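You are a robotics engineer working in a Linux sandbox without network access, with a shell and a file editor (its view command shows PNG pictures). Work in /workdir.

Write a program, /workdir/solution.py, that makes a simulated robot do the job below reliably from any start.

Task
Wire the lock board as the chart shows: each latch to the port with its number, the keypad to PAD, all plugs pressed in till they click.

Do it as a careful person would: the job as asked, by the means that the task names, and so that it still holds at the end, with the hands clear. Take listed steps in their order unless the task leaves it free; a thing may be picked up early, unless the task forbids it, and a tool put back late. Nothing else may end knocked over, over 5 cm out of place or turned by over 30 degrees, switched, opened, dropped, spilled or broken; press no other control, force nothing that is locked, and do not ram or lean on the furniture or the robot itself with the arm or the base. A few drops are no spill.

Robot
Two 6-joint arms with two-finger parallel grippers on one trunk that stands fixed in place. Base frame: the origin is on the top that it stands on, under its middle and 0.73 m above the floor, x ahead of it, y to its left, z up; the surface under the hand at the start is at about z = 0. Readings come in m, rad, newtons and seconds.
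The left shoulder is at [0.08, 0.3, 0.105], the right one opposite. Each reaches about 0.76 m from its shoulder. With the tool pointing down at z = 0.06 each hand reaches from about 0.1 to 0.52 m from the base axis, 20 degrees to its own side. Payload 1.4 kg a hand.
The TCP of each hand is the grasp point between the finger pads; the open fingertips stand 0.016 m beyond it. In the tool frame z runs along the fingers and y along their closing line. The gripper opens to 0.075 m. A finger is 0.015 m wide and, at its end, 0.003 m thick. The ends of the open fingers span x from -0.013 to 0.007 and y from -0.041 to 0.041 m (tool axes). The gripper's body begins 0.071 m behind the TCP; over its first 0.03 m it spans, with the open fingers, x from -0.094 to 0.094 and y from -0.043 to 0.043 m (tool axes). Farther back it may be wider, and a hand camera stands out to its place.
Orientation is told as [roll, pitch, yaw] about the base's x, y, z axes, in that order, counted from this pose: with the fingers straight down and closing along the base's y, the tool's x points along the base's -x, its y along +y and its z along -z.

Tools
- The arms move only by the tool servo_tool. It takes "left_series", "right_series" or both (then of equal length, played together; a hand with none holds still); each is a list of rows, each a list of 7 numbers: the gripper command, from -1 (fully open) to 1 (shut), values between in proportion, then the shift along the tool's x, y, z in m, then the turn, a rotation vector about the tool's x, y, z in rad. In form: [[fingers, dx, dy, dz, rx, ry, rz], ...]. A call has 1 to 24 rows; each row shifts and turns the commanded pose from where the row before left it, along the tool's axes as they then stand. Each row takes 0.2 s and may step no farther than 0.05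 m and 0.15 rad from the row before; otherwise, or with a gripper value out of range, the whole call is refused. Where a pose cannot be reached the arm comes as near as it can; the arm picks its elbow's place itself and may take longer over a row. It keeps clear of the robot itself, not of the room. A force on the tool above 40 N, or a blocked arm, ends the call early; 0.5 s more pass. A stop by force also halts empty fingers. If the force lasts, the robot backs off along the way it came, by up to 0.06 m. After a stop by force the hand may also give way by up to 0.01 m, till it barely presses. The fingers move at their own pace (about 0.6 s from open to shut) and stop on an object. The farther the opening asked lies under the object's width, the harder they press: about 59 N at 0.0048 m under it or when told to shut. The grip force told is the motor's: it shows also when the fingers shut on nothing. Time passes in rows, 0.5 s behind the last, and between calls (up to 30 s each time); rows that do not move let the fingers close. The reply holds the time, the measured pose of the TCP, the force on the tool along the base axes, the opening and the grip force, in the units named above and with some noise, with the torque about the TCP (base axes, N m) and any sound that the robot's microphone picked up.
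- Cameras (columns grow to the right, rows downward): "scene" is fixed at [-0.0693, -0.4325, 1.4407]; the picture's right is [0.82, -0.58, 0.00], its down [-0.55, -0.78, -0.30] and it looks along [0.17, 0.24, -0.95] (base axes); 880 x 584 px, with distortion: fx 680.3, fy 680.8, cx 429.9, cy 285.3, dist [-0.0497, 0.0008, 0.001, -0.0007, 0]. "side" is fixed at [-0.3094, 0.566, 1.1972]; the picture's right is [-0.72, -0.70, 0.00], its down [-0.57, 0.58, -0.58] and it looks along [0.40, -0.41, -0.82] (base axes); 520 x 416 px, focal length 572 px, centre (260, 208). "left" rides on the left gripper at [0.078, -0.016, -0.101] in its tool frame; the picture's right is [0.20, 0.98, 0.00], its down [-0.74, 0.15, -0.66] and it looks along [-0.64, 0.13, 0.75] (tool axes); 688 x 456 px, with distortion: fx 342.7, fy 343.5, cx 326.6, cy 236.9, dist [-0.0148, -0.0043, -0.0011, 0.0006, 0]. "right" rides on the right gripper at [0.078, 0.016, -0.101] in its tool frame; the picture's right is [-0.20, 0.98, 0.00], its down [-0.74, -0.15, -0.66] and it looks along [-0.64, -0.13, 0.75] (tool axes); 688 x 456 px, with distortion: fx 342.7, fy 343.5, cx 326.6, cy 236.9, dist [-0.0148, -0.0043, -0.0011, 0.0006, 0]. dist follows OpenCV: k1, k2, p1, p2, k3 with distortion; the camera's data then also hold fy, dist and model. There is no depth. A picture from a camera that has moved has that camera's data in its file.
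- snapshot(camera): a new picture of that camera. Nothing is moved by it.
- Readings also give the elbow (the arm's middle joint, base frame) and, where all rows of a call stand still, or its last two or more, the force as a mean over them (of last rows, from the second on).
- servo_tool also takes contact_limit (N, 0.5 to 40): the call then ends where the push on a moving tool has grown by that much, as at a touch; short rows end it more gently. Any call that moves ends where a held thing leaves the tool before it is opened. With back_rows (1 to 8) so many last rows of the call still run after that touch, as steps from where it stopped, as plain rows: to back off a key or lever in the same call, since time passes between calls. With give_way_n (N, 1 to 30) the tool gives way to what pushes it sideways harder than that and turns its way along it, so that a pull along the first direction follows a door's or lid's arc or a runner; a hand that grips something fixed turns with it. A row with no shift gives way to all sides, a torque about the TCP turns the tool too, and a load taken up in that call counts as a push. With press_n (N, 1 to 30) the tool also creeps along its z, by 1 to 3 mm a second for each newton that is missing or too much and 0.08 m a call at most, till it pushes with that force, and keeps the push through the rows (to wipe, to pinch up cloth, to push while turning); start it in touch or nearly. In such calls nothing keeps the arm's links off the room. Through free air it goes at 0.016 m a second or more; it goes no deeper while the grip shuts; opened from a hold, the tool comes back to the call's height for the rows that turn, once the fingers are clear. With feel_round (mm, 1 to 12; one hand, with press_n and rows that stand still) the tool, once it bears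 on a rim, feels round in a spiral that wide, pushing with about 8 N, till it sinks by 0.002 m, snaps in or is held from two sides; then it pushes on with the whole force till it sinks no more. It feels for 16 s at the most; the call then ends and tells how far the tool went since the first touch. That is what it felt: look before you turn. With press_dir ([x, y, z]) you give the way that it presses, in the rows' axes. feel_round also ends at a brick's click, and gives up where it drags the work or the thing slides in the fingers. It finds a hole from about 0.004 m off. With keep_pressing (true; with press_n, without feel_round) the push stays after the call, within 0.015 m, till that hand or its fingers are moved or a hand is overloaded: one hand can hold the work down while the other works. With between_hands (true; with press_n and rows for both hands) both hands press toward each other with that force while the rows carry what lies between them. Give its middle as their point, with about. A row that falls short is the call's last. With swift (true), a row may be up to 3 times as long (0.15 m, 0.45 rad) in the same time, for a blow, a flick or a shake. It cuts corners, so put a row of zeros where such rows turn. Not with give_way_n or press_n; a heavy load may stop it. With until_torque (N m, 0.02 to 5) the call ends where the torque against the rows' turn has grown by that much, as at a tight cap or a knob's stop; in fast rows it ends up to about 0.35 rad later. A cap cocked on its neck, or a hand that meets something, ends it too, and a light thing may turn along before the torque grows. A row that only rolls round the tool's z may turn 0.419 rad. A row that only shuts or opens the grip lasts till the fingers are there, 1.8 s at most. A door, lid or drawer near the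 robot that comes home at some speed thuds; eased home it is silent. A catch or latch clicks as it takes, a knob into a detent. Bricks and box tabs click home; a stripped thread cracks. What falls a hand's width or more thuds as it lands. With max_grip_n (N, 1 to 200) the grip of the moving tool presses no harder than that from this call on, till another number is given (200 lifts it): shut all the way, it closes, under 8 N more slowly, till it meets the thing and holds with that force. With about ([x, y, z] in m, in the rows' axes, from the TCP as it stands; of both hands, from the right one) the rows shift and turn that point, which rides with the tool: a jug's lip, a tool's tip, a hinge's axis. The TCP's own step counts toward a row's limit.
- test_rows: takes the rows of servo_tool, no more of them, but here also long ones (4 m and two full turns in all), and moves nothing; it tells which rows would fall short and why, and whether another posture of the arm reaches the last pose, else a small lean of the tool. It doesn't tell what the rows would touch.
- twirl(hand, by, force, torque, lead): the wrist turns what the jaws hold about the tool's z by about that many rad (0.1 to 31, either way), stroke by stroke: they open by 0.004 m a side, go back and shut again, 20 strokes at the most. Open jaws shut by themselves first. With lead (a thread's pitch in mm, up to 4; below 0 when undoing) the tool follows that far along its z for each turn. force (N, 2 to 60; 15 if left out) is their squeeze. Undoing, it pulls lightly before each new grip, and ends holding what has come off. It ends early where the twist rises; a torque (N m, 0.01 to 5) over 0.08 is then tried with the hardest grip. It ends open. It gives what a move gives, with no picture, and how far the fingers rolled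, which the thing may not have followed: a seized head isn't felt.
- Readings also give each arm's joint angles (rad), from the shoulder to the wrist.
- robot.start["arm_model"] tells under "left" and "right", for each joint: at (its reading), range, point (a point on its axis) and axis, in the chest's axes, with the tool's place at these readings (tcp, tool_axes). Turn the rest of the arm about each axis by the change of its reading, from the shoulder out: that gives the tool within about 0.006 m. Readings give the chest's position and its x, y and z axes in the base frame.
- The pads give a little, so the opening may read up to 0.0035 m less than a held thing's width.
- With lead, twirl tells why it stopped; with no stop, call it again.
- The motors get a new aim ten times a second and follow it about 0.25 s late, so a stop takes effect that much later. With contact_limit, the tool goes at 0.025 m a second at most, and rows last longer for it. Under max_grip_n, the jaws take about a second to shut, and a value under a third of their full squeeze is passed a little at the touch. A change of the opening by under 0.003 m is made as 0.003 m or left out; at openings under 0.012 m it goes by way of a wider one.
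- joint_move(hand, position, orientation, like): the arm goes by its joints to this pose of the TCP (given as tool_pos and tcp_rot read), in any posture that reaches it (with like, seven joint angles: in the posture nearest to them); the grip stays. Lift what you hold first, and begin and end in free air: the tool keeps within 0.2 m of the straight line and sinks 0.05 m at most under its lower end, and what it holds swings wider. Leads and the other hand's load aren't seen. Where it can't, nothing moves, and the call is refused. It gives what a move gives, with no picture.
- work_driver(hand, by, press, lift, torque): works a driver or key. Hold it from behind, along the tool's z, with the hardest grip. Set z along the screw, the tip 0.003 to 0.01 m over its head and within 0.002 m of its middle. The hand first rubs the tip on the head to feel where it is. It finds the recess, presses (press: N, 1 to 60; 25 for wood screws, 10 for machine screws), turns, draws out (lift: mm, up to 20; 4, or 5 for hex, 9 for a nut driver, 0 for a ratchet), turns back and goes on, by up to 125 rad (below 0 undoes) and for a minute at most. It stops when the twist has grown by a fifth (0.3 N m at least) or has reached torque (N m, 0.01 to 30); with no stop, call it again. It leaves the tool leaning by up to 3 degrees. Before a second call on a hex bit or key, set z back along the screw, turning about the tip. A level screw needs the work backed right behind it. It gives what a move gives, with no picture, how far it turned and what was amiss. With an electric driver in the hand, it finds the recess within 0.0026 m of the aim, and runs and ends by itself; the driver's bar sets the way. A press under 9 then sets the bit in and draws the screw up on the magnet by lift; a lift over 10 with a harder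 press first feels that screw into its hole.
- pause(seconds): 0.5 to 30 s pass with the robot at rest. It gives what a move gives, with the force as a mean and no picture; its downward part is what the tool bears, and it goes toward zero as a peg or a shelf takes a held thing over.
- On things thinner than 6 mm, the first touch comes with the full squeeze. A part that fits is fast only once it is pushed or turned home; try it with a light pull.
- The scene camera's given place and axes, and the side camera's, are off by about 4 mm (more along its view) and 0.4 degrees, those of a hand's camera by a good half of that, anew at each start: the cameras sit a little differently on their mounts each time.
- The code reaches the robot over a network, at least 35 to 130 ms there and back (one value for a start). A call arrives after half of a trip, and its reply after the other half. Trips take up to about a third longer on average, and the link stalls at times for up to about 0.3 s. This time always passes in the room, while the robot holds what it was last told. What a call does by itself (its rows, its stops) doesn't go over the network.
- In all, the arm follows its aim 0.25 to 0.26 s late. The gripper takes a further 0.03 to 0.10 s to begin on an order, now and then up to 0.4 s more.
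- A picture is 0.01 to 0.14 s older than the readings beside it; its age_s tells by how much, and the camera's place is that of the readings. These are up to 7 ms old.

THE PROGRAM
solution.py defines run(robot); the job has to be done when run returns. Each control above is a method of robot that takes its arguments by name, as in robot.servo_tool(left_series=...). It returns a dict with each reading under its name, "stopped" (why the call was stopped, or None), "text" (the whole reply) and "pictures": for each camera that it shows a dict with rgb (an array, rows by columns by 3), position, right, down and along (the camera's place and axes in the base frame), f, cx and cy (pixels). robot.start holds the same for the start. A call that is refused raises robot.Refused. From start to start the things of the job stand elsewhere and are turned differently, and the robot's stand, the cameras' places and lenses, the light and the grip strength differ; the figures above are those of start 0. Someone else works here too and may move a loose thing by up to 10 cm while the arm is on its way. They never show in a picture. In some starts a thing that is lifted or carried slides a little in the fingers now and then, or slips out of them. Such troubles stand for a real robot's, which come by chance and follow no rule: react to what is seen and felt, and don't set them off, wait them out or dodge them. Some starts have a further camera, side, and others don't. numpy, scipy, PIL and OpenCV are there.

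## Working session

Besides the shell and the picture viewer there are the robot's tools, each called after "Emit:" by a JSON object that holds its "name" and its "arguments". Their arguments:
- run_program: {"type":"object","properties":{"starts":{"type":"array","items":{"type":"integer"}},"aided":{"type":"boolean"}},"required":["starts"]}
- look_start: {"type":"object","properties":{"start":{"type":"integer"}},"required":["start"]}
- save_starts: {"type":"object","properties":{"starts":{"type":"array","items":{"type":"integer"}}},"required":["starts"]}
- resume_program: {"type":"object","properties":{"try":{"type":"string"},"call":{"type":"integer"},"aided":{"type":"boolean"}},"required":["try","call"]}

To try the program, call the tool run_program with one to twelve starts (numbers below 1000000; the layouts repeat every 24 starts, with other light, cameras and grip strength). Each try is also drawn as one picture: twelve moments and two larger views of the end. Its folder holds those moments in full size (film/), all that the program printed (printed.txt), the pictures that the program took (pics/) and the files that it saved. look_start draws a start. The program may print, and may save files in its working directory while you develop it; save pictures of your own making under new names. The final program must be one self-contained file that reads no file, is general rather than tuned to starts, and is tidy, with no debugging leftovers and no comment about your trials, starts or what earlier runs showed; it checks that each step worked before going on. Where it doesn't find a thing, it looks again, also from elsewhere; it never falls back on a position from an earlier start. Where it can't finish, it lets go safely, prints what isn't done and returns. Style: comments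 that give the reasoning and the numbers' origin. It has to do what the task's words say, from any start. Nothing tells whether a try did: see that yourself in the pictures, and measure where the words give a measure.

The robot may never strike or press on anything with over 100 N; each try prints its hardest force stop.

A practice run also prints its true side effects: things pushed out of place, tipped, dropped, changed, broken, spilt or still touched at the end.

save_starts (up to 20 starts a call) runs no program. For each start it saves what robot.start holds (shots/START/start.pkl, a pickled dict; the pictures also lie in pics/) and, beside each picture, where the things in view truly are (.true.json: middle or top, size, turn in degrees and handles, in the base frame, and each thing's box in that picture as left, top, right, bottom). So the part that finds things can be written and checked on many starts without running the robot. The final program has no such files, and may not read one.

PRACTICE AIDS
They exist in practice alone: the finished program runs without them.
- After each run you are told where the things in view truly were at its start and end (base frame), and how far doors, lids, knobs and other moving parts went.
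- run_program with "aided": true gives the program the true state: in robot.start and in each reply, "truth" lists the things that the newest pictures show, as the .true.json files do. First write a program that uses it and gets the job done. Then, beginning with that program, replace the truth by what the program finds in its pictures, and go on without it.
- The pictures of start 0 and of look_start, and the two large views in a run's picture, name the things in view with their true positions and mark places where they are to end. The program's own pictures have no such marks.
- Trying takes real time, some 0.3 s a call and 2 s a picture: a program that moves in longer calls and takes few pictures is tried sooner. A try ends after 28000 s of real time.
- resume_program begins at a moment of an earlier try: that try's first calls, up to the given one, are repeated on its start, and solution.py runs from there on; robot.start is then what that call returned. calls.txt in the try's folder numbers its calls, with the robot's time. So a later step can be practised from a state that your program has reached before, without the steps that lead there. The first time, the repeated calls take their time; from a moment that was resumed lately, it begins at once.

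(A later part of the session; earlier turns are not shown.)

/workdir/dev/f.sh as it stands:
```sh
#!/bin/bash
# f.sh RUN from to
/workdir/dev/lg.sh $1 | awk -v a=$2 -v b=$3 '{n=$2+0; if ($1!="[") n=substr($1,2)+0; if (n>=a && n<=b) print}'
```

```bash
cd /workdir; sed -n 268,402p src/70_job.py; cat src/90_run.py
```

```text
                     if all(norm(new.place - other) > min(0.015, norm(new.place - plug.place)) for other in others)]
        new = max(seen, key=lambda new: new.quality - 4 * norm(new.place - plug.place))
        self.room.loose = [other for other in self.room.loose if other is not plug]
        if new.quality < 0.5 or self.room.seems_seated(new):
            raise Setback("the plug is no longer where it was")
        self.room.loose.append(new)
        return new

    # -- handling a plug

    def approach(self, planner, grasp):
        """Close in on a plug with a new look at each stage; gives the Grasp as revised, and its pose."""
        arm, plug = planner.arm, grasp.plug
        self.tried.append(plug.place)
        self.use(arm)
        arm.open_to(PICK_OPENINGS[0])
        self.travel(arm, backed(grasp.pose(plug), 0.055), HIGH)
        near = 0                                # how many looks were taken from just over the plug
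        for looks in range(8):
            plug = self.track(self.look(arm), plug)
            if not looks or not grasp.suits(plug):
                grasp = planner.grasp(plug, near=grasp.axes)[1] or grasp
            if not grasp.suits(plug):
                raise Setback("the plug can't be taken as it lies")
            pose = grasp.pose(plug)
            turn = norm(rot_vector(arm.pose[1].T @ pose[1]))
            off = norm((pose[1].T @ (arm.at(GRIP) - pose[0]) - GRIP)[:2]) + 0.015 * turn
            if off > (0.016 if near else 0.025) or turn > 0.6:
                arm.move(backed(arm.pose, 0.02))
                self.travel(arm, backed(pose, 0.055), LOW)
                near = 0
            elif near and off < grasp.opening / 2 - 0.0085 + 0.002 * (near - 1):
                return grasp, pose
            else:
                arm.open_to(grasp.opening)
                arm.move(*[backed(pose, by) for by in ((0.018,) if near else (0.03, 0.018))], step=0.012)
                near += 1
        raise Setback("the plug keeps moving")

    def close_on(self, arm, pose, seated):
        """Go the last way down to a plug and shut the fingers on it."""
        arm.move(backed(pose, 0.007), pose, step=0.008)
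        arm.settle(pose, GRIP, 0.002, 1)
        miss = pose[0] + pose[1] @ GRIP - arm.at(GRIP)
        if miss @ pose[1][:, 2] > 0.004:
            # A cord under the fingers holds the soft arm off, so it is pressed down with up to 5 N.
            arm.bear([pose], GRIP, min(SPRING, 5 / norm(miss)) * miss)
        # A finger that meets something fixed at full speed strikes it hard; under 8 N they shut slowly.
        arm.open_to(0)
        for squeeze in (7, 15, 30, 200) if seated else (7, 200):
            arm.wait(max_grip_n=squeeze)
        self.check_grip(arm)

    def pick(self, planner, grasp):
        """Take a plug and lift it, out of its socket if it is in one; gives it as held."""
        arm, room = planner.arm, self.room
        grasp, pose = self.approach(planner, grasp)
        seated = grasp.plug in room.seated.values()
        self.close_on(arm, pose, seated)
        mate = mate_of(grasp.plug, room.loose)
        room.loose = [other for other in room.loose if norm(other.place - arm.at(GRIP)) > 0.015 and other is not mate]
        self.spares = list(room.loose)
        if seated:
            self.pull_out(arm, grasp, pose)
        self.taken_from = pose
        arm.through([room.raised(arm, pose[0][2] + 0.05)])
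        guess = Held(planner.kind, arm.span > 0.0144, grasp.held.place, grasp.held.angle)
        return self.see_held(arm, guess, 0.006, 0.45)

    def pull_out(self, arm, grasp, pose):
        """A plug comes out of its socket at about 9 N, and is heard to."""
        for force in (10, 15):
            arm.bear([shifted(pose, 0.012 * UP)], grasp.held.tip, force * UP, 4)
            if "pop" in arm.heard:
                arm.heard = ""
                self.room.seated = {socket: plug for socket, plug in self.room.seated.items() if plug is not grasp.plug}
                return
        raise Setback("the plug does not come out")

    @staticmethod
    def check_grip(arm):
        """The body's sides measure 14 and 15 mm, or 1 mm more if askew; a cord that is caught with it adds 3."""
        if not 0.0132 < arm.span < 0.0166:
            raise Setback("the fingers hold no plug by its body")

    def look_in_hand(self, arm):
        self.check_grip(arm)
        return self.look(arm).seen_from(arm.mount)

    def glance(self, arm, guess, shift=0.003, turn=0.2):
        """Quality and pose of the plug in the fingers. A cord that crosses it may suggest a wrong pose,
        so one far from the guess has to fit clearly better."""
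        view = self.look_in_hand(arm)
        near = fit_held(view, guess, shift, turn)
        wide = fit_held(view, guess, 0.009, 0.7) if near[0] < 0.6 else near
        return wide if wide[0] > near[0] + 0.1 else near

    def see_held(self, arm, guess, *doubt):
        """The plug in the fingers. If a cord hides it, the hand rises and swivels for another look."""
        quality, held = self.glance(arm, guess, *doubt)
        if quality < 0.55:
            p, R = shifted(arm.pose, 0.025 * UP)
            arm.move((p, R))
            arm.through([max((arm.joints_for(p, rot_z(by) @ R) for by in (0.5, -0.5)), key=joint_margin)])
            quality, held = max(self.glance(arm, guess, *doubt), (quality, held), key=first)
        if quality < 0.4:
            raise Setback("the plug sits badly in the fingers")
        return held

    def turn(self, planner, turn, height):
        """Turn the plug in the fingers against a wall, step by step; gives it as then held."""
        arm = planner.arm
        self.travel(arm, shifted(turn.pose(turn.held, turn.held, 0.004), 0.022 * UP), height)
        held, force = self.see_held(arm, turn.held), 4.0
        for steps in itertools.count():
            left = turn.sense * (held.angle - turn.angle)
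            now, then = (planner.insertion(plug)[0] for plug in (held, turned(held, turn.angle)))
            if left < np.radians(6) or now <= then + turn_risk(held):
                break
            if steps == 7 or force > 10:
                self.room.failed.append(arm.pose)
                break
            aim = turned(held, held.angle - turn.sense * left / np.ceil(left / np.radians(25)))
            start, (p, R) = turn.pose(held, aim, 0.004), turn.pose(aim, aim)
            arm.move(shifted(start, 0.016 * UP), start, step=0.012, max_grip_n=LIGHT_GRIP)
            arm.settle(start, held.tip, 0.002, 2)
            arm.bear([turn.pose(held, aim), (p, R)], held.tip, force * turn.way)
            # By how much the hand has fallen short tells what force was lacking.
            force += SPRING * (p + R @ held.tip - arm.at(held.tip)) @ turn.way
            # The wall hides the plug's front, so the look is taken over it.
            clear = shifted(arm.pose, -0.003 * turn.way)
            arm.move(clear, shifted(clear, 0.018 * UP))
            held = self.see_held(arm, turned(held, (held.angle + 2 * aim.angle) / 3), 0.004, 0.35)
        arm.move(shifted(arm.pose, 0.012 * UP), max_grip_n=200)
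        return held
def run(robot):
    job = Job(robot)
    try:
        job.prepare()
    except Setback as why:
        print("Nothing is wired:", why)
        return
    job.work()
    missing = [socket for socket in SOCKETS if socket not in job.room.seated or socket in job.raised]
    print("Not done: no plug is home in " + ", ".join(missing) if missing else "All plugs have clicked home.")
```

```bash
cd /workdir; cat src/40_arm.py; cat src/10_base.py
```

```text
# ---------------------------------------------------------------------------
# An arm that learns where it truly is
# ---------------------------------------------------------------------------

# How far each joint trails its command while it moves (rad), and how stiff it is (N m / rad);
# both fitted to the joints' readings against their commands.
FRICTION = np.array([0.0045, 0.012, 0.0, 0.007, 0.010, 0.008, 0.008])
STIFFNESS = np.array([80, 80, np.inf, 80, 20, 20, 20])
SPRING = 300                              # N/m: about what these come to at the fingertips
# The unknowns between readings and truth, with their spread: six joint offsets, the give of
# shoulder and elbow with reach, the plate's place, and a small rest (shift, turn) that holds
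# only near the pose where it was seen.
ERROR_SPREAD = np.array([0.03, 0.02, 0.02, 0.04, 0.04, 0.05, 0.03, 0.03, 0.012, 0.012, 0.001,
                         0.001, 0.001, 0.001, 0.005, 0.005, 0.005])
LOCAL = slice(11, 17)
FULL_OPENING = 0.075


class Setback(Exception):
    """A step did not work out; the job goes on from what is then seen."""


class Arm:
    def __init__(self, robot, hand):
        self.robot, self.hand = robot, hand
        self.mount, self.mount_measured = camera_mount(hand), False
        self.error, self.cov = np.zeros(len(ERROR_SPREAD)), np.diag(ERROR_SPREAD ** 2)
        self.grip = -1.0
        self.heard = ""
        self.q = None
        self.read(robot.start)
        self.command = self.q                   # the joint angles last commanded
        self.open_view = self.masked(robot.start["pictures"][hand])     # what the open fingers leave free

    # -- where the hand is

    def read(self, reply):
        h = self.hand
        R = Rotation.from_euler("xyz", reply[h + "_tcp_rot"]).as_matrix() @ TOOL_DOWN
        # The pose is read more finely than the joints.
        q = inverse(h, np.array(reply[h + "_tool_pos"]), R)
        coarse = np.array(reply[h + "_joint angles"])
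        q = q if q is not None and np.abs(q - coarse).max() < 0.02 else coarse
        if self.q is not None:
            kept = np.ones(len(self.error))
            kept[LOCAL] = np.exp(-norm(q - self.q) / 0.6)
            self.error *= kept
            self.cov = self.cov * np.outer(kept, kept) + np.diag((1 - kept ** 2) * ERROR_SPREAD ** 2)
        self.q = q
        self.opening = reply[h + "_grip_width"]
        self.span = self.opening + reply[h + "_grasp_force"] / 59000     # the pads give by 1 mm for 59 N
        self.heard += str(reply.get("heard", ""))
        self.reply = reply
        return reply

    def true_pose(self, q, error=None):
        error = self.error if error is None else error
        _, _, (shoulder, elbow, _, wrist) = forward(self.hand, q)
        offset = np.array([*error[:2], 0.0, *error[2:6]])
        offset[1] += error[6] * (np.hypot(*(wrist - shoulder)[:2]) - 0.3)
        offset[3] += error[7] * (np.hypot(*(wrist - elbow)[:2]) - 0.25)
        p, R, _ = forward(self.hand, q + offset)
        return p + error[8:11] + error[11:14], rot(error[14:17]) @ R

    @property
    def pose(self):
        return self.true_pose(self.q)

    def at(self, point):
        """Where a point that rides with the tool is."""
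        p, R = self.pose
        return p + R @ point

    def joints_for(self, p, R, rounds=3):
        """The readings at which the tool truly has this pose; None if the arm is too short."""
        aim_p, aim_R = p, R
        for _ in range(rounds):
            q = inverse(self.hand, aim_p, aim_R)
            if q is None:
                return None
            got_p, got_R = self.true_pose(q)
            aim_p, aim_R = aim_p + p - got_p, R @ got_R.T @ aim_R
        return inverse(self.hand, aim_p, aim_R)

    def camera_pose(self, error=None):
        p, R = self.true_pose(self.q, error)
        return R @ self.mount[0], p + R @ self.mount[1]

    def filtered(self, misfit, noise, loose):
        """The error and its covariance after a measurement; misfits beyond `loose` fade out."""
        x, prior = self.error.copy(), np.linalg.inv(self.cov)
        for scale in (8 * loose, 4 * loose, 2 * loose, loose, loose):
            e, J = misfit(x), slope(misfit, x, 1e-4)
            w = 1 / (noise ** 2 * (1 + (e / scale) ** 2) ** 2)
            information = prior + J.T @ (J * w[:, None])
            x -= np.linalg.solve(information, J.T @ (w * e) + prior @ (x - self.error))
        return x, np.linalg.inv(information)

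    def picture(self):
        return self.masked(self.robot.snapshot(camera=self.hand)["pictures"][self.hand])

    def masked(self, picture):
        """The picture as a View from the camera's true place, with the hand's own parts masked."""
        if not self.mount_measured and self.opening > 0.03:
            place = measure_mount(View(picture), self.mount, self.opening)
            if place is not None:
                self.mount, self.mount_measured = (self.mount[0], place), True
        view = View(picture).seen_from(self.camera_pose())
        for polygon in finger_outlines(view, self.mount, self.opening):
            cv2.fillConvexPoly(view.free, np.round(polygon).astype(np.int32), 0.0)
        view.free[355:] = 0                     # the gripper's rails fill the picture's foot
        return view

    def sight_plate(self, view, plate):
        """Correct the arm's error by the plate's landmarks; gives how many of them agree."""
        def centre(error):
            p, R = self.true_pose(self.q, error)
            return p + R[:, 2] * max(p[2], 0.0)

        if view.shows([plate.point(x, y) for x, y, _, _ in MARKS]).sum() < 3:
            return 0
        J = slope(centre, self.error, 1e-4)
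        doubt = 1000 * np.sqrt(np.trace(J @ self.cov @ J.T))
        error, cov, agree = self.error, self.cov, 0
        if doubt > 8:
            _, seen = search_plate(view, plate.origin, (0.07, 0.07), plate.yaw)
            points, pixels = seen.marks_in(view, 9.0)
            points = plate.point(*seen.local(points).T)
        else:
            points, pixels = plate.marks_in(view, 3 * doubt + 3)
        for final in (False, True):
            if len(points) < 3:
                agree = 0
                break

            def misfit(x):
                return (view.project(points, self.camera_pose(x)) - pixels).ravel()

            error, cov = self.filtered(misfit, 0.3, 1.5)
            agree = int((np.linalg.norm(misfit(error).reshape(-1, 2), axis=1) < 1.2).sum())
            if not final:
                view.R, view.t = self.camera_pose(error)
                points, pixels = plate.marks_in(view, 2.4)
        if agree >= (3 if doubt <= 8 else 7):
            self.error, self.cov = error, cov
        else:
            agree = 0
        view.R, view.t = self.camera_pose()
        return agree

    # -- moving

    def send(self, joints, **options):
        """Command these joint angles in turn, in rows within the servo's limits."""
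        rows = []
        last_p, last_R, _ = forward(self.hand, self.command)
        for q in np.clip(joints, Q_LOW + 0.002, Q_HIGH - 0.002):
            p, R, _ = forward(self.hand, q)
            turn = rot_vector(last_R.T @ R)
            n = int(max(norm(p - last_p) / 0.049, norm(turn) / 0.148)) + 1
            rows += [[float(v) for v in (self.grip, *(last_R @ rot(turn * k / n)).T @ (p - last_p) / n, *turn / n)]
                     for k in range(n)]
            last_p, last_R, self.command = p, R, q
        for i in range(0, len(rows), 24):
            try:
                reply = self.read(self.robot.servo_tool(**{self.hand + "_series": rows[i:i + 24]}, **options))
                stopped, short = reply["stopped"], "out of reach" in reply["text"]
            except self.robot.Refused as why:
                stopped, short = why, False
            if stopped or short:
                missed = norm(self.command - self.q) > 0.1 or i + 24 < len(rows)
                self.rebase()
                if stopped or missed:
                    raise Setback(f"the {self.hand} arm was stopped: {stopped or 'out of reach'}")

    def rebase(self):
        """Make the commanded pose known again, by a joint move to where the arm is."""
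        self.command = np.clip(self.q, Q_LOW + 0.01, Q_HIGH - 0.01)
        p, R, _ = forward(self.hand, self.command)
        angles = Rotation.from_matrix(R @ TOOL_DOWN).as_euler("xyz")
        self.read(self.robot.joint_move(hand=self.hand, position=p.tolist(), orientation=angles.tolist(),
                                        like=self.command.tolist()))

    def open_to(self, width):
        """The fingers' opening from the next move on; 0 shuts them."""
        self.grip = 1 - 2 * width / FULL_OPENING

    def wait(self, rows=1, **options):
        self.send([self.command] * rows, **options)

    def check_reach(self, joints):
        if min(map(joint_margin, joints)) < -0.05:
            raise Setback(f"the {self.hand} arm does not reach")

    def through(self, joints, **options):
        """Follow joint waypoints, each joint led by its friction so that it arrives."""
        self.check_reach(joints)
        commands, last, lead = [], self.q, np.clip(self.command - self.q, -2.5 * FRICTION, 2.5 * FRICTION)
        for q in joints:
            way, moving = np.sign(q - last), np.abs(q - last) > 0.0012
            # A joint that already pulls the right way keeps the lead that it has shown to need.
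            lead = np.where(moving, way * np.where(way * lead > 0.7 * FRICTION, way * lead, FRICTION), lead)
            last = np.where(moving, q, last)
            commands.append(q + lead)
        self.send(commands, **options)

    def move(self, *poses, step=0.03, **options):
        """Go in straight lines through `poses`, by `step` in a row at most."""
        joints, (last_p, last_R) = [], self.pose
        for p, R in poses:
            turn = rot_vector(R @ last_R.T)
            n = int(max(norm(p - last_p) / step, norm(turn) / 0.125)) + 1
            joints += [self.joints_for(last_p + (p - last_p) * k / n, rot(turn * k / n) @ last_R)
                       for k in range(1, n + 1)]
            last_p, last_R = p, R
        self.through(joints, **options)

    def settle(self, pose, point, tolerance, tries):
        """Nudge the joints until the tool's `point` is within the tolerance of its aim."""
        for _ in range(tries):
            if norm((pose[0] + pose[1] @ point - self.at(point)) * [1, 1, 0.6]) < tolerance:
                break
            self.move(pose)

    def spring(self, q, point, force):
        """How far beyond `q` the soft joints have to be commanded for `point` to push with `force`."""
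        def place(q):
            p, R, _ = forward(self.hand, q)
            return p + R @ point

        return force @ slope(place, q, 1e-4) / STIFFNESS

    def bear(self, poses, point, force, rows=2):
        """Go through poses at which `point` pushes with `force`."""
        joints = [self.joints_for(*pose) for pose in poses]
        self.check_reach(joints)
        lead = self.spring(joints[-1], point, force) + FRICTION * np.tanh((joints[-1] - self.q) / 0.002)
        self.ramp([q + lead for q in joints], [rows] * len(joints))

    def relax(self):
        self.ramp([self.q], [2])

    def ramp(self, stops, rows):
        self.send([q for a, b, n in zip([self.command, *stops], stops, rows) for q in np.linspace(a, b, n + 1)[1:]])

    def land(self, q, descent, point):
        """Lift `point` and stand it down with 3.5 N about where the joint angles `q` put it.

        `descent` is the joints' way for the last 14 mm down. Every joint comes from the same side
        each time, from beyond its play of 0.01 rad, so the point misses by the same each time.
        """
        way = np.where(descent < 0, -1, 1) * (FRICTION > 0)
        lead, run_up = way * FRICTION, way * np.maximum(np.abs(descent), 0.015)
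        over = q - 0.3 * descent + lead
        self.ramp([self.q - 0.7 * descent - lead, q - run_up - lead, over, over, q + 0.2 * descent + lead,
                   q + 0.2 * descent + lead + self.spring(q, point, -3.5 * UP)], [2, 2, 3, 1, 2, 1])
"""Wire the lock board: each latch to the port with its number, the keypad to PAD.

The scene camera finds the plate and the loose leads. All that needs millimetres is done by the
hands' own cameras: the plate's print tells each arm where it truly is, and a plug's outline
tells how it lies on the bench or sits in the fingers. For each of the fourteen plugs a hand

  1. takes it: a spare lead's first plug, or the second one, found by following the cord;
  2. turns it upright in its fingers against the side of a box;
  3. stands it beside its socket, then in the socket's mouth, and pushes till it clicks.

A step that fails raises a Setback; the hand lets go, looks again and tries anew. At the end
all plugs are looked at, and those that a cord has drawn up or out are put home again.
Lengths are in m and forces in N, unless a comment says otherwise.
"""

import contextlib
import copy
import itertools

import cv2
import numpy as np
from scipy.ndimage import map_coordinates
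from scipy.spatial.distance import cdist
from scipy.spatial.transform import Rotation

# ---------------------------------------------------------------------------
# Rotations and the arms' kinematics
# ---------------------------------------------------------------------------

UP = np.array([0.0, 0.0, 1.0])
TOOL_DOWN = np.diag([-1.0, 1.0, -1.0])    # tool axes at roll = pitch = yaw = 0
SIDE = {"left": 1, "right": -1}

# Joint ranges and link sizes are those of robot.start["arm_model"]; the third joint is a dummy.
# The elbow is straight at 0.24 rad, where the arm loses its hold on the tool, so it stays bent.
Q_LOW = np.array([-2.583, -1.536, -1.0, 0.4, -1.536, 0.035, -2.059])
Q_HIGH = np.array([3.019, 2.059, 1.0, 3.054, 1.536, 3.107, 2.059])
UPPER_ARM = 0.264
FOREARM = np.array([0.245, 0.0, 0.06])
WRIST_DROP = 0.074                        # from the wrist's pitch axis to its yaw axis
WRIST_TO_TCP = np.array([0.044, 0.0, 0.1663])


def rot_x(a):
    c, s = np.cos(a), np.sin(a)
    return np.array([[1, 0, 0], [0, c, -s], [0, s, c]])


def rot_y(a):
    c, s = np.cos(a), np.sin(a)
    return np.array([[c, 0, s], [0, 1, 0], [-s, 0, c]])


def rot_z(a):
    c, s = np.cos(a), np.sin(a)
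    return np.array([[c, -s, 0], [s, c, 0], [0, 0, 1]])


def rot(vector):
    return cv2.Rodrigues(np.array(vector, float))[0]


def rot_vector(R):
    return Rotation.from_matrix(R).as_rotvec()


def norm(v):
    return float(np.linalg.norm(v))


def first(option):
    return option[0]


def heading(angle):
    return np.array([np.cos(angle), np.sin(angle), 0.0])


def tool_axes(facing, tilt=0.0):
    """Fingers down, the camera's side of the hand toward the heading `facing`.

    A positive tilt swings the fingertips toward that heading and so raises the camera.
    """
    return rot_z(facing + np.pi) @ rot_y(tilt) @ TOOL_DOWN


def facing_of(R):
    return np.arctan2(R[0, 1], -R[1, 1])


def arm_base(hand):
    return np.array([0.06, 0.3 * SIDE[hand], 0.105])


def forward(hand, q):
    """TCP, tool axes and the joints' centres (shoulder, elbow, wrist pitch, wrist yaw)."""
    s = SIDE[hand]
    turn = rot_z(-s * q[0])
    fore = q[1] + q[3] - np.pi / 2
    wrist = turn @ rot_y(fore + q[4] - np.pi / 2)
    shoulder = arm_base(hand) + 0.02 * turn[:, 0]
    elbow = shoulder + turn @ rot_y(q[1])[:, 2] * UPPER_ARM
    pitch = elbow + turn @ rot_y(fore) @ FOREARM
    yaw = pitch - WRIST_DROP * wrist[:, 2]
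    R = wrist @ rot_x(s * (q[5] - np.pi / 2)) @ rot_z(s * q[6]) @ TOOL_DOWN
    return yaw + R @ WRIST_TO_TCP, R, (shoulder, elbow, pitch, yaw)


def inverse(hand, p, R):
    """Joint angles (elbow up) for a pose, whatever their ranges; None if the arm is too short."""
    s = SIDE[hand]
    w = p - R @ WRIST_TO_TCP - arm_base(hand)
    azimuth = np.arctan2(w[1], w[0])
    M = rot_z(-azimuth) @ R @ TOOL_DOWN
    pitch = np.arctan2(M[0, 2], M[2, 2])
    u = np.hypot(w[0], w[1]) + WRIST_DROP * np.sin(pitch) - 0.02
    v = w[2] + WRIST_DROP * np.cos(pitch)
    a, b, d = UPPER_ARM, norm(FOREARM), np.hypot(u, v)
    if not 0.05 < d < a + b - 0.001:
        return None
    q1 = np.arctan2(u, v) - np.arccos((a * a + d * d - b * b) / (2 * a * d))
    q3 = np.pi - np.arccos((a * a + b * b - d * d) / (2 * a * b)) + np.arctan2(FOREARM[2], FOREARM[0])
    return np.array([-s * azimuth, q1, 0.0, q3, pitch + np.pi - q1 - q3,
                     np.pi / 2 - s * np.arcsin(M[1, 2]), s * np.arctan2(M[1, 0], M[1, 1])])


def outreach(q):
    """How far the wrist is ahead of the arm's upright axis; on it, the arm can't follow the tool."""
    fore = q[1] + q[3] - np.pi / 2
    return 0.02 + UPPER_ARM * np.sin(q[1]) + rot_y(fore)[0] @ FOREARM + WRIST_DROP * np.cos(fore + q[4])


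def joint_margin(q):
    return -1.0 if q is None else min(*(q - Q_LOW), *(Q_HIGH - q), 10 * (outreach(q) - 0.06))


def slope(function, x, step):
    """Jacobian by central differences; `step` is one number or one for each unknown."""
    step = np.broadcast_to(step, len(x))
    return np.array([(function(x + d) - function(x - d)) / (2 * h) for d, h in zip(np.diag(step), step)]).T


def robust_fit(misfit, x0, spread, scale, start=None, rounds=6):
    """Gauss-Newton fit of x, a priori x0 +- spread, in which misfits beyond `scale` fade out."""
    x = np.array(x0 if start is None else start, float)
    spread = np.asarray(spread, float)
    for _ in range(rounds):
        e, J = misfit(x), slope(misfit, x, spread * 0.02) * spread
        w = 1 / (scale ** 2 + e ** 2)
        x += spread * np.linalg.solve(J.T @ (J * w[:, None]) + np.eye(len(x)), -J.T @ (w * e) - (x - x0) / spread)
    return x
```

```bash
cd /workdir; cat src/50_room.py; cp -r src bak/src_050
```

```text
# ---------------------------------------------------------------------------
# What the hand has to keep clear of
# ---------------------------------------------------------------------------

def finger_balls():
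    """One finger as balls (x, y, z, radius), with its pad in the plane y = 0."""
    balls = []
    for z in np.array([12.7, 6, -1, -8, -16, -27, -40, -55]) / 1000:
        x0, x1, y0, y1 = (np.interp(-z, -FINGER[:, 0], FINGER[:, k]) for k in range(1, 5))
        r = (y1 - y0) / 2
        balls += [[x, y0 + r, z, r] for x in np.linspace(x0 + r, x1 - r, int((x1 - x0) / 0.011) + 2)]
    return np.array(balls)


FINGER_BALLS = finger_balls()
# The gripper's body, its motor and the camera, in tool axes, from the robot's data and pictures.
BODY_BALLS = np.array([[x, y, -0.086, 0.016] for x in (-0.08, -0.055, -0.03, -0.003) for y in (-0.029, 0, 0.029)]
                      + [[-0.044, 0, -0.13, 0.04], [0.085, 0.012, -0.108, 0.026], [0.085, -0.012, -0.108, 0.026]])
# The camera pole and the arms' feet and columns, as wide as test_rows keeps the hand off them.
TRUNK_BALLS = np.array([[0, 0, 0.01, 0.065]] + [[0, 0, z, 0.03] for z in np.arange(0.06, 0.5, 0.04)]
                       + [[0.06, s * y, 0, 0.058] for s in (1, -1) for y in (0.23, 0.3, 0.37)]
                       + [[0.06, s * 0.3, z, r] for s in (1, -1) for z, r in ((0.05, 0.058), (0.105, 0.066))])
HANG = np.array([-0.04, 0.0, 0.0])        # where a held lead's cord turns downward from the leaning hand
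CHART_LEAN, CHART_FOOT, CHART_WIDTH = np.radians(30), 128.0, 410.0
# Boxes on the plate and round it, with the level of their tops (mm over the bench). The keypad
# counts as 5 mm higher, for its keys. After the latches come their bolts and the plate's screws,
# then the neighbour's station, the side wall, the back wall and the cartons behind the robot.
BOXES = np.array([(0, 0, 2000, 2000, 0), (*PLATE_BOX, 3), (*BOARD_BOX, 18), (*KEYPAD_BOX, 23)]
                 + [(*box, 18) for box in LATCH_BOX.values()]
                 + [(x, 207 * np.sign(y), 9, 5, 18) for x, y in LATCH.values()]
                 + [(x, y, 5, 5, 6) for x in (-190, 94) for y in (-212, 212)]
                 + [(0, 1470, 2000, 1000, 110), (0, -1940, 2000, 1000, 2000),
                    (1375, 0, 1000, 2000, 2000), (-1550, 0, 1000, 2000, 200)], float)


def box_distance(*beyond):
    """The distance from boxes, negative within, given by how much each half size is exceeded."""
    return np.linalg.norm(np.maximum(beyond, 0), axis=0) + np.minimum(np.max(beyond, 0), 0)


def arm_balls(arm, q, opening):
    """Hand and links as balls in the base frame. The farther from the fingertips, the less well
    their place is known, so they grow by 6 % of that distance."""
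    finger = FINGER_BALLS + [0, opening / 2, 0, 0]
    hand = np.vstack([finger, finger * [1, -1, 1, 1], BODY_BALLS])
    hand[:, 3] += 0.06 * np.maximum(0.0127 - hand[:, 2], 0)
    p, R = arm.true_pose(q)
    hand[:, :3] = hand[:, :3] @ R.T + p
    shoulder, elbow, pitch, yaw = forward(arm.hand, q)[2]
    links = np.vstack([np.linspace(shoulder, elbow, 5)[3:], np.linspace(elbow, pitch, 5)[1:], yaw])
    return np.vstack([hand, np.c_[links, np.full(len(links), 0.055)]])


def thinned(hand, joints):
    """Of closely spaced waypoints, those that make one servo row each."""
    poses = [forward(hand, q)[:2] for q in joints]
    kept, (last_p, last_R) = [], poses[0]
    for q, pose, (p, R) in zip(joints[1:], poses[1:], poses[2:]):
        if norm(p - last_p) > 0.043 or norm(rot_vector(last_R.T @ R)) > 0.14:
            kept.append(q)
            last_p, last_R = pose
    return kept + [joints[-1]]


def plug_balls(plug):
    return np.array([[*(plug.place + z * plug.nose), r]
                     for z, r in ((0.016, 0.003), (0.006, 0.008), (-0.006, 0.008), (-0.019, 0.004))])


def find_chart(views, plate):
    """The chart's span along the plate's y (mm), from its two green columns; else all it could take."""
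    z, y = np.mgrid[30:200:5.0, -450:451:5.0]
    face = plate.point(CHART_FOOT + 15 + z * np.tan(CHART_LEAN), y, z - 1000 * TOP)
    rgb = np.array([view.sample(view.balanced(), face) for view in views])
    green = np.any((rgb[..., 1] - rgb[..., 0]) / (rgb[..., 1] + 10) > 0.25, 0).mean(0)
    middles = np.arange(-150, 151, 5)
    score = [min(green[np.abs(y[0] - middle - side) < 45].mean() for side in (-135, 135)) for middle in middles]
    middle, doubt = (middles[np.argmax(score)], 20) if max(score) > 0.25 else (0, 110)
    return middle - CHART_WIDTH / 2 - doubt, middle + CHART_WIDTH / 2 + doubt


class Room:
    def __init__(self, plate, arms):
        self.plate, self.arms = plate, arms
        self.chart = -315.0, 315.0
        self.seated = {}                        # the plugs that have clicked, by socket
        self.loose = []                         # the other plugs, as last seen
        self.failed = []                        # tool poses at which the step in hand went wrong

    def on_bench(self, place):
        """Whether a place belongs to this work: in the arms' reach, between the bench's end and
        the neighbour's station, and not on the chart."""
        x, y, _ = self.plate.local(place)
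        return (min(norm(place - arm_base(hand)) for hand in SIDE) < 0.66 and place[0] > 0 and -610 < y < 470
                and not (x > CHART_FOOT + 25 and self.chart[0] + 20 < y < self.chart[1] - 20))

    def seems_seated(self, plug):
        """Whether a plug that was seen is one of the seated ones. From afar these seem up to 25 mm off."""
        return any(norm(plug.place - other.place) < (0.03 if plug.nose[2] < -0.85 else 0.015)
                   for other in self.seated.values() if other.kind == plug.kind)

    def ground_at(self, place):
        """The level on which a plug there would rest: that of a box if it is well over one, else the bench's."""
        inside = np.all(np.abs(self.plate.local(place)[:2] - BOXES[:, :2]) < BOXES[:, 2:4] - 4, axis=1)
        return TOP if BOXES[inside, 4].max(initial=0) > 10 else 0.0

    def obstacles(self, arm, target=None, now=False):
        """Balls for the trunk, all plugs but `target`, and the other arm: as it is now, or parked."""
        other = self.arms["left" if arm.hand == "right" else "right"]
        limb = arm_balls(other, other.q if now else self.rest(other), FULL_OPENING)[2 * len(FINGER_BALLS) - 10:]
        balls = [TRUNK_BALLS, limb + [0, 0, 0, 0.045]]
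        for plug in [*self.seated.values(), *self.loose]:
            if target is None or norm(plug.place - target.place) > 0.013:
                balls.append(plug_balls(plug))
        return np.vstack(balls)

    def gap(self, arm, q, opening, obstacles):
        """The least distance between the arm at these joint angles and the room."""
        balls = arm_balls(arm, q, opening)
        x, y, z = self.plate.local(balls[:, :3]).T[:, :, None] + np.array([0, 0, 1000 * TOP])[:, None, None]
        middle_x, middle_y, half_x, half_y, top = BOXES.T
        boxes = box_distance(np.abs(x - middle_x) - half_x, np.abs(y - middle_y) - half_y, z - top)
        before = (CHART_FOOT - x) * np.cos(CHART_LEAN) + z * np.sin(CHART_LEAN)
        chart = np.max([before, self.chart[0] - y, y - self.chart[1]], 0)
        others = cdist(balls[:, :3], obstacles[:, :3]) - obstacles[:, 3]
        return (np.hstack([boxes / 1000, chart / 1000, others]).min(1) - balls[:, 3]).min()

    def strain(self, arm, poses, opening, obstacles):
        """A cost that grows near the joints' ends, the room and poses that failed; inf if it can't be."""
        joints = [arm.joints_for(*pose, rounds=1) for pose in poses]
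        margin = min(map(joint_margin, joints))
        if margin < 0.03:
            return np.inf
        gap = min(self.gap(arm, q, opening, obstacles) for q in joints)
        alike = sum(np.exp(-(norm(p - poses[0][0]) / 0.05) ** 2 - 2 * (3 - np.trace(R.T @ poses[0][1])))
                    for p, R in self.failed)
        return np.inf if gap < -0.001 else 0.15 / margin + np.exp(-gap / 0.004) + 3 * alike

    def route(self, arm, goal, height):
        """Joint waypoints to `goal` and the least gap along them.

        They lie on a line in joint space, but the shoulder leans back as far as it takes to
        pass at `height` and clear of things.
        """
        obstacles = self.obstacles(arm, now=True)
        ends = [arm.true_pose(q)[0] for q in (arm.q, goal)]
        length = norm(ends[1] - ends[0]) + 0.04 * np.abs(goal - arm.q)[4:].max()
        n = int(max(length / 0.012, norm(goal - arm.q) / 0.05)) + 1
        joints, least = [], np.inf
        for share in np.arange(1, n) / n:
            line = arm.q + (goal - arm.q) * share
            level = min(height, ends[0][2] + 1.5 * length * share, ends[1][2] + 1.5 * length * (1 - share))
            leaning = [q for q in line - np.outer(np.arange(0, 0.8, 0.025), np.eye(7)[1]) if outreach(q) > 0.08]
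            q = next((q for q in leaning if (arm.true_pose(q)[0][2] >= level or q is leaning[-1])
                      and self.gap(arm, q, arm.opening, obstacles) > 0.008), line)
            if q is line:
                least = min(least, self.gap(arm, line, arm.opening, obstacles))
            joints.append(q)
        return thinned(arm.hand, [arm.q, *joints, goal]), least

    @staticmethod
    def raised(arm, height):
        """Joint angles with the TCP straight over its place; the hand leans outward as far as that takes."""
        p, R = arm.pose
        axis = np.cross(p - arm_base(arm.hand), UP)
        options = [arm.joints_for(np.r_[p[:2], max(p[2], height)], rot(lean * axis / norm(axis)) @ R)
                   for lean in np.arange(0, 0.9, 0.1)]
        return next((q for q in options if joint_margin(q) > 0), arm.q)

    def rest(self, arm):
        """Joint angles with the arm drawn in, high, and turned 80 degrees away from the plate."""
        x, y, _ = self.plate.origin - arm_base(arm.hand)
        away = np.arctan2(y, x) + SIDE[arm.hand] * np.radians(80)
        return inverse(arm.hand, arm_base(arm.hand) + 0.24 * heading(away) + 0.11 * UP,
                       tool_axes(away + np.pi, np.radians(-35)))

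    def viewpoint(self, arm, points, earlier=(), steep=1.0):
        """Cost, pose and line of sight for a look at the points, unlike the `earlier` lines of sight.

        `steep` is the sine of the best angle for that line against the bench.
        """
        # The line of sight through the middle of the picture's upper half, clear of the fingers.
        sight = np.array([-0.39, 0.08 * SIDE[arm.hand], 0.917])
        target = (np.min(points, 0) + np.max(points, 0)) / 2
        obstacles, best = self.obstacles(arm), (np.inf, None, None)
        for facing, tilt, far in itertools.product(range(0, 360, 30), range(-30, 46, 15), (0.25, 0.3, 0.35)):
            R = tool_axes(np.radians(facing), np.radians(tilt))
            ray = R @ sight
            camera = target - far * ray
            p = camera - R @ arm.mount[1]
            q = inverse(arm.hand, p, R)
            if joint_margin(q) > 0:
                # Best from near by, but with the fingers over the arching cords.
                hidden = 1 - arm.open_view.seen_from((R @ arm.mount[0], camera)).shows(points).mean()
                cost = (8 * far + 4 * abs(steep + ray[2]) + 6 * hidden + 30 * max(0.16 - p[2], 0)
                        + 0.6 * norm(q - arm.q) + sum(4 * np.exp(-norm(ray - other) / 0.3) for other in earlier))
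                if cost < best[0]:
                    cost += self.strain(arm, [(p, R)], FULL_OPENING, obstacles)
                    best = min(best, (cost, (p, R), ray), key=first)
        return best

    def open_ground(self):
        """Places round board and latches, and how far each is from boxes, chart, plugs and wired cords."""
        x, y = np.mgrid[-260:90:20, -330:331:20]
        outside = (x < -130) | (np.abs(y) > 210)
        x, y = x[outside, None], y[outside, None]
        middle_x, middle_y, half_x, half_y, _ = BOXES[2:].T
        edges = box_distance(np.abs(x - middle_x) - half_x, np.abs(y - middle_y) - half_y)
        # The hand needs 30 mm more room before the chart than a finger does.
        chart = np.max([CHART_FOOT - x, self.chart[0] - y, y - self.chart[1]], 0) - 30
        places = self.plate.point(x[:, 0], y[:, 0], np.full(len(x), -16))
        taken = [plug.place for plug in [*self.seated.values(), *self.loose]] + [
            place for _, a, b in WIRING if a in self.seated and b in self.seated
            for place in np.linspace(self.seated[a].place, self.seated[b].place, 6)]
        return places, np.hstack([edges / 1000, chart / 1000, cdist(places, np.reshape(taken, (-1, 3))) - 0.01]).min(1)

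    def detour(self, start, by, goal):
        """How much longer a cord gets on seated plugs that it may catch, if its end goes to `goal` by way of `by`."""
        swept = np.float32([start, by, goal])[:, :2].copy()
        caught = [plug.place for plug in self.seated.values()
                  if cv2.pointPolygonTest(swept, plug.place[:2].tolist(), True) > -0.03]
        return max([norm(place - start) + norm(goal - place) - norm(goal - start) for place in caught], default=0.0)

    def hanging(self, arm, place, levels):
        """Joint angles that hang a held lead over `place` from each of the levels; None if there are none.

        The hand has to lean outward to get so high. It rolls so that the cord leaves it sideways.
        """
        x, y, _ = place - arm_base(arm.hand)
        obstacles, options = self.obstacles(arm), []
        for lean, roll in itertools.product(np.radians(range(45, 91, 5)), (1.7, -1.7)):
            R = tool_axes(np.arctan2(y, x) + np.pi, -lean) @ rot_z(roll)
            poses = [(np.r_[(place - R @ HANG)[:2], level], R) for level in levels]
            cost = self.strain(arm, poses, 0.015, obstacles)
            if cost < np.inf:
                joints = [arm.joints_for(*pose) for pose in poses]
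                options.append((cost + 2 * lean + 0.3 * norm(joints[0] - arm.q), joints))
        return min(options, key=first)[1] if options else None
```

```bash
cd /workdir; sed -n 1,120p src/20_plate.py; W=150 dev/f.sh 050_start2039 725 790 | grep -v "  v[0-9]" | head -60; ls runs/050_start2039/cp07*
```

```text
# ---------------------------------------------------------------------------
# Pictures
# ---------------------------------------------------------------------------

class View:
    """A picture with its lens and the camera's pose (columns of R: right, down, along)."""

    def __init__(self, picture):
        self.rgb = np.ascontiguousarray(picture["rgb"])
        self.f = picture["f"]
        self.K = np.array([[self.f, 0, picture["cx"]], [0, picture.get("fy", self.f), picture["cy"]], [0, 0, 1.0]])
        self.dist = np.array(picture.get("dist", np.zeros(5)), float)
        u, _, vt = np.linalg.svd(np.array([picture[k] for k in ("right", "down", "along")]).T)
        self.R, self.t = u @ vt, np.array(picture["position"], float)
        self.free = np.ones(self.rgb.shape[:2], np.float32)     # 0 where the hand hides the room
        self.cues = {}

    def seen_from(self, pose):
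        view = copy.copy(self)
        view.R, view.t = pose
        return view

    def project(self, points, pose=None):
        R, t = pose or (self.R, self.t)
        Q = (np.asarray(points, float) - t) @ R
        z = np.maximum(Q[..., 2], 1e-3)
        x, y = np.clip(Q[..., 0] / z, -1.6, 1.6), np.clip(Q[..., 1] / z, -1.6, 1.6)
        k1, k2, p1, p2, k3 = self.dist
        r = x * x + y * y
        g = 1 + r * (k1 + r * (k2 + r * k3))
        uv = np.stack([self.K[0, 0] * (x * g + 2 * p1 * x * y + p2 * (r + 2 * x * x)) + self.K[0, 2],
                       self.K[1, 1] * (y * g + p1 * (r + 2 * y * y) + 2 * p2 * x * y) + self.K[1, 2]], -1)
        uv[Q[..., 2] < 1e-3] = -1e3
        return uv

    def rays(self, pixels):
        flat = cv2.undistortPoints(np.array(pixels, float).reshape(-1, 1, 2), self.K, self.dist).reshape(-1, 2)
        return np.c_[flat, np.ones(len(flat))] @ self.R.T

    def sample(self, image, points):
        return cv2.remap(image, self.project(points).astype(np.float32), None, cv2.INTER_LINEAR)

    def free_at(self, pixels):
        return map_coordinates(self.free, [pixels[:, 1], pixels[:, 0]], order=0) > 0.5

    def shows(self, points):
        return self.free_at(self.project(np.reshape(points, (-1, 3))))

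    def balanced(self):
        """The picture without its colour cast: bench and plate, which fill most of it, are grey."""
        if "grey" not in self.cues:
            image = cv2.GaussianBlur(self.rgb.astype(np.float32), (0, 0), 0.6)
            some = image[::6, ::6].reshape(-1, 3)
            lit = some[(some.mean(1) > 45) & (some.max(1) < 250)]
            tints, cast = lit / lit.mean(1, keepdims=True), np.ones(3, np.float32)
            # A cast may set red and blue 0.4 apart; the board's green and the plugs lie beyond 0.6.
            for within in (0.6, 0.25, 0.15):
                grey = tints[np.ptp(tints / cast, axis=1) < within]
                cast = np.median(grey, 0) if len(grey) > 50 else cast
            self.cues["grey"] = image / cast
        return self.cues["grey"]

    def colour(self, kind):
        """+1 on red or blue, -1 off it, 0 where the hand hides the room."""
        if kind not in self.cues:
            share = colour_share(cv2.GaussianBlur(self.balanced(), (0, 0), 0.6), kind)
            self.cues[kind] = np.clip((share - 0.25) / 0.1, -1, 1)
        return np.where(self.free > 0, self.cues[kind], np.maximum(self.cues[kind], 0))


def colour_share(rgb, kind):
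    """How red or blue a colour is, whatever the light; the last terms cancel yellow and teal."""
    r, g, b = np.moveaxis(rgb, -1, 0)
    if kind == "red":
        return (r - g - np.maximum(g - b - 4, 0)) / (r + 7)
    return 1.6 * (b - g - 0.5 * np.maximum(2 * g - r - b, 0)) / (b + 7)


def hull(pixels):
    return cv2.convexHull(pixels.astype(np.float32), clockwise=False)[:, 0].astype(float)


def outside(polygon, pixels):
    """Distance of pixels outside a convex polygon; negative within."""
    edge = np.roll(polygon, -1, 0) - polygon
    normal = np.c_[edge[:, 1], -edge[:, 0]] / (np.linalg.norm(edge, axis=1)[:, None] + 1e-9)
    return (pixels @ normal.T - (polygon * normal).sum(1)).max(1)


def along_outline(polygon, spacing, corner):
    """Points along a convex polygon, `corner` pixels clear of its corners, with outward normals."""
    rows = [np.zeros((0, 4))]
    for a, b in zip(polygon, np.roll(polygon, -1, 0)):
        length = norm(b - a)
        d = (b - a) / max(length, 1e-9)
        rows += [np.r_[a + s * d, d[1], -d[0]][None] for s in np.arange(corner, min(length, 400) - corner, spacing)]
    rows = np.vstack(rows)
    return rows[:, :2], rows[:, 2:]


def profiles(image, points, normals, steps, order=1):
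    at = points[:, None] + normals[:, None] * steps[:, None]
    return map_coordinates(image, [at[..., 1], at[..., 0]], order=order)


def masked_match(image, mask, template, noise):
    """Normalised correlation over the unmasked pixels; 0 where most of the pattern is hidden."""
    def corr(a, b):
        return cv2.matchTemplate(a, b, cv2.TM_CCORR)

    T, I, ones = template - template.mean(), (image - image.mean()) * mask, np.ones_like(template)
    n, sum_i, sum_t = corr(mask, ones) + 1e-3, corr(I, ones), corr(mask, T)
    var_i = np.maximum(corr(I * I, ones) - sum_i ** 2 / n, 0)
    var_t = np.maximum(corr(mask, T * T) - sum_t ** 2 / n, 0)
    score = (corr(I, T) - sum_i * sum_t / n) / np.sqrt((var_i + n * noise ** 2) * var_t + 1e-3)
    return np.where(var_t > 0.55 * (T * T).sum(), score, 0)


def peak(score):
    """Row and column of the maximum to a fraction of a pixel, and its height (0 on the rim)."""
[ 728 1262.7] === CONNECT inspect
[ 730 1264.3] v194 left [-150.6 -31.6 146.2] f120 t-14 r0 marks 16 d[0.1 0.2 0.1] 
[ 730 1264.3] rise keypad: -0.21 w5.2 []
[ 730 1264.3] rise PAD: -1.20 w8.6 []
[ 730 1264.3] rise latch 2: 0.15 w6.1 []
[ 730 1264.3] rise port 2: -0.64 w2.2 []
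[ 730 1264.3] rise latch 4: -0.15 w5.1 []
[ 730 1264.3] rise port 4: 0.24 w5.3 []
[ 730 1264.3] rise latch 6: 0.28 w11.2 []
[ 730 1264.3] rise port 6: -0.03 w9.9 []
[ 730 1264.3] rise port 5: -0.01 w5.3 []
[ 730 1264.3] rise port 3: 1.83 w6.8 []
[ 730 1264.3] rise port 1: 2.05 w9.0 []
[ 732 1267.3] v195 left [-216.5 -98.5 145.5] f179 t-15 r1 marks 17 d[ 0.1 0.5 -0.1] 
[ 732 1267.3] rise keypad: 0.59 w6.4 []
[ 732 1267.3] rise PAD: 0.51 w7.1 []
[ 732 1267.3] rise latch 2: 0.12 w3.5 []
[ 732 1267.3] rise port 2: -5.09 w2.0 []
[ 732 1267.3] rise latch 4: 0.07 w5.8 []
[ 732 1267.3] rise port 4: -0.02 w1.9 []
[ 732 1267.3] rise latch 6: 0.38 w11.0 []
[ 732 1267.3] rise port 6: 0.30 w7.3 []
[ 732 1267.3] rise latch 5: 0.23 w7.1 []
[ 732 1267.3] rise port 5: -0.40 w1.1 []
[ 732 1267.3] rise latch 3: -0.04 w8.9 []
[ 732 1267.3] rise port 1: -1.85 w2.4 []
[ 734 1269.8] v196 left [-98.9 -37.4 159. ] f-150 t-30 r1 marks 9 d[-1.4 -0.7 0.2] 
[ 734 1269.8] rise PAD: 0.01 w14.0 []
[ 734 1269.8] rise latch 2: -0.29 w11.8 []
[ 734 1269.8] rise port 2: 1.25 w8.4 []
[ 734 1269.8] rise port 4: 0.42 w8.3 []
[ 734 1269.8] rise port 6: 0.54 w18.2 []
[ 734 1269.8] rise latch 5: 0.29 w6.0 []
[ 734 1269.8] rise port 5: 0.33 w6.1 []
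[ 734 1269.8] rise latch 3: 0.13 w10.8 []
[ 734 1269.8] rise port 3: 2.18 w6.9 []
[ 734 1269.8] rise latch 1: 0.29 w6.3 []
[ 734 1269.8] rise port 1: -2.86 w3.2 []
[ 734 1269.8] RAISED {'port 3': np.float64(1.9)}
[ 734 1269.8] === CONNECT press port 3
[ 734 1269.8] best of 1: 5.4 r[-42. 28. 31.] hd0 tl0 y0.0 q1.00 left [-45.2 29.8 39.9] f150 t-15 r0
[ 736 1273.0] v197 left [-55. 37.1 90.8] f150 t-15 r0 marks 10 d[ 0.3 -0.8 0.6] 
[ 736 1273.0] track r[-42. 28. 31.] hd0 tl0 y0.0 q1.00 
[ 736 1273.0] grasp 1.3 [-45.2 29.8 39.9] f150 t-15 r0 (x-1.3 y0.0 z9.5 a15) 0.032
[ 738 1274.8] v198 left [-48. 33.9 55.7] f150 t-15 r-0 marks 7 d[0.1 1.3 0.2] 
[ 738 1274.8] track r[-42. 28. 31.] hd0 tl0 y0.0 q1.00 
[ 739 1276.2] settled off [-0.3 0.5 -1.3]
[ 744 1282.9] !! servo_tool heard pop stopped None
[ 744 1282.9] bear [ 0. 0. 10.] aim [-42. 28. 21.] got [-25.6 28.5 40.7] F [-0.6 0.6 -2.7]
[ 746 1283.7] v199 left [-31.2 29.6 90.5] f150 t-19 r2 marks 8 d[-0.2 -1.1 -0.3] 
[ 746 1283.7] held (x-3.9 y-0.2 z6.4 a17 n) q0.73 span 13.9 tip [-25.2 27. 63.8] 
[ 746 1283.7] cp source [-42. 28. 31.]
[ 746 1283.7] INSERT port 3 (x-3.9 y-0.2 z6.4 a17 n) facing 150
[ 748 1285.0] v200 left [-49.1 26.5 75.1] f150 t-17 r0 marks 7 d[ 0.1 1.7 -0.2] 
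[ 748 1285.0] held (x-3.5 y-0.2 z5.9 a19 n) q0.69 span 13.9 tip [-45.3 24.2 48.6] 
[ 749 1288.2] land [-46.7 22.4 16.3] F [-4.5 -0.2 7.2]
[ 750 1288.2] v201 left [-50.4 23.7 44. ] f150 t-18 r1 marks 8 d[ 0.7 -1.2 1.2] TIP [-45.9 21.2 17.5]
[ 750 1288.2] held (x-3.5 y0.0 z5.6 a19 n) q0.71 span 14.0 tip [-46.3 21.6 17.8] 
[ 750 1288.2] GAUGED (x-3.4 y0.0 z5.3 a19 n) tip [-46.4 21.7 18. ]
[ 751 1291.4] land [-41.6 24.6 17.6] F [-1.9 1.1 9.2]
runs/050_start2039/cp0700.pkl
runs/050_start2039/cp0714.pkl
runs/050_start2039/cp0728.pkl
runs/050_start2039/cp0734.pkl
runs/050_start2039/cp0746.pkl
runs/050_start2039/cp0790.pkl
```

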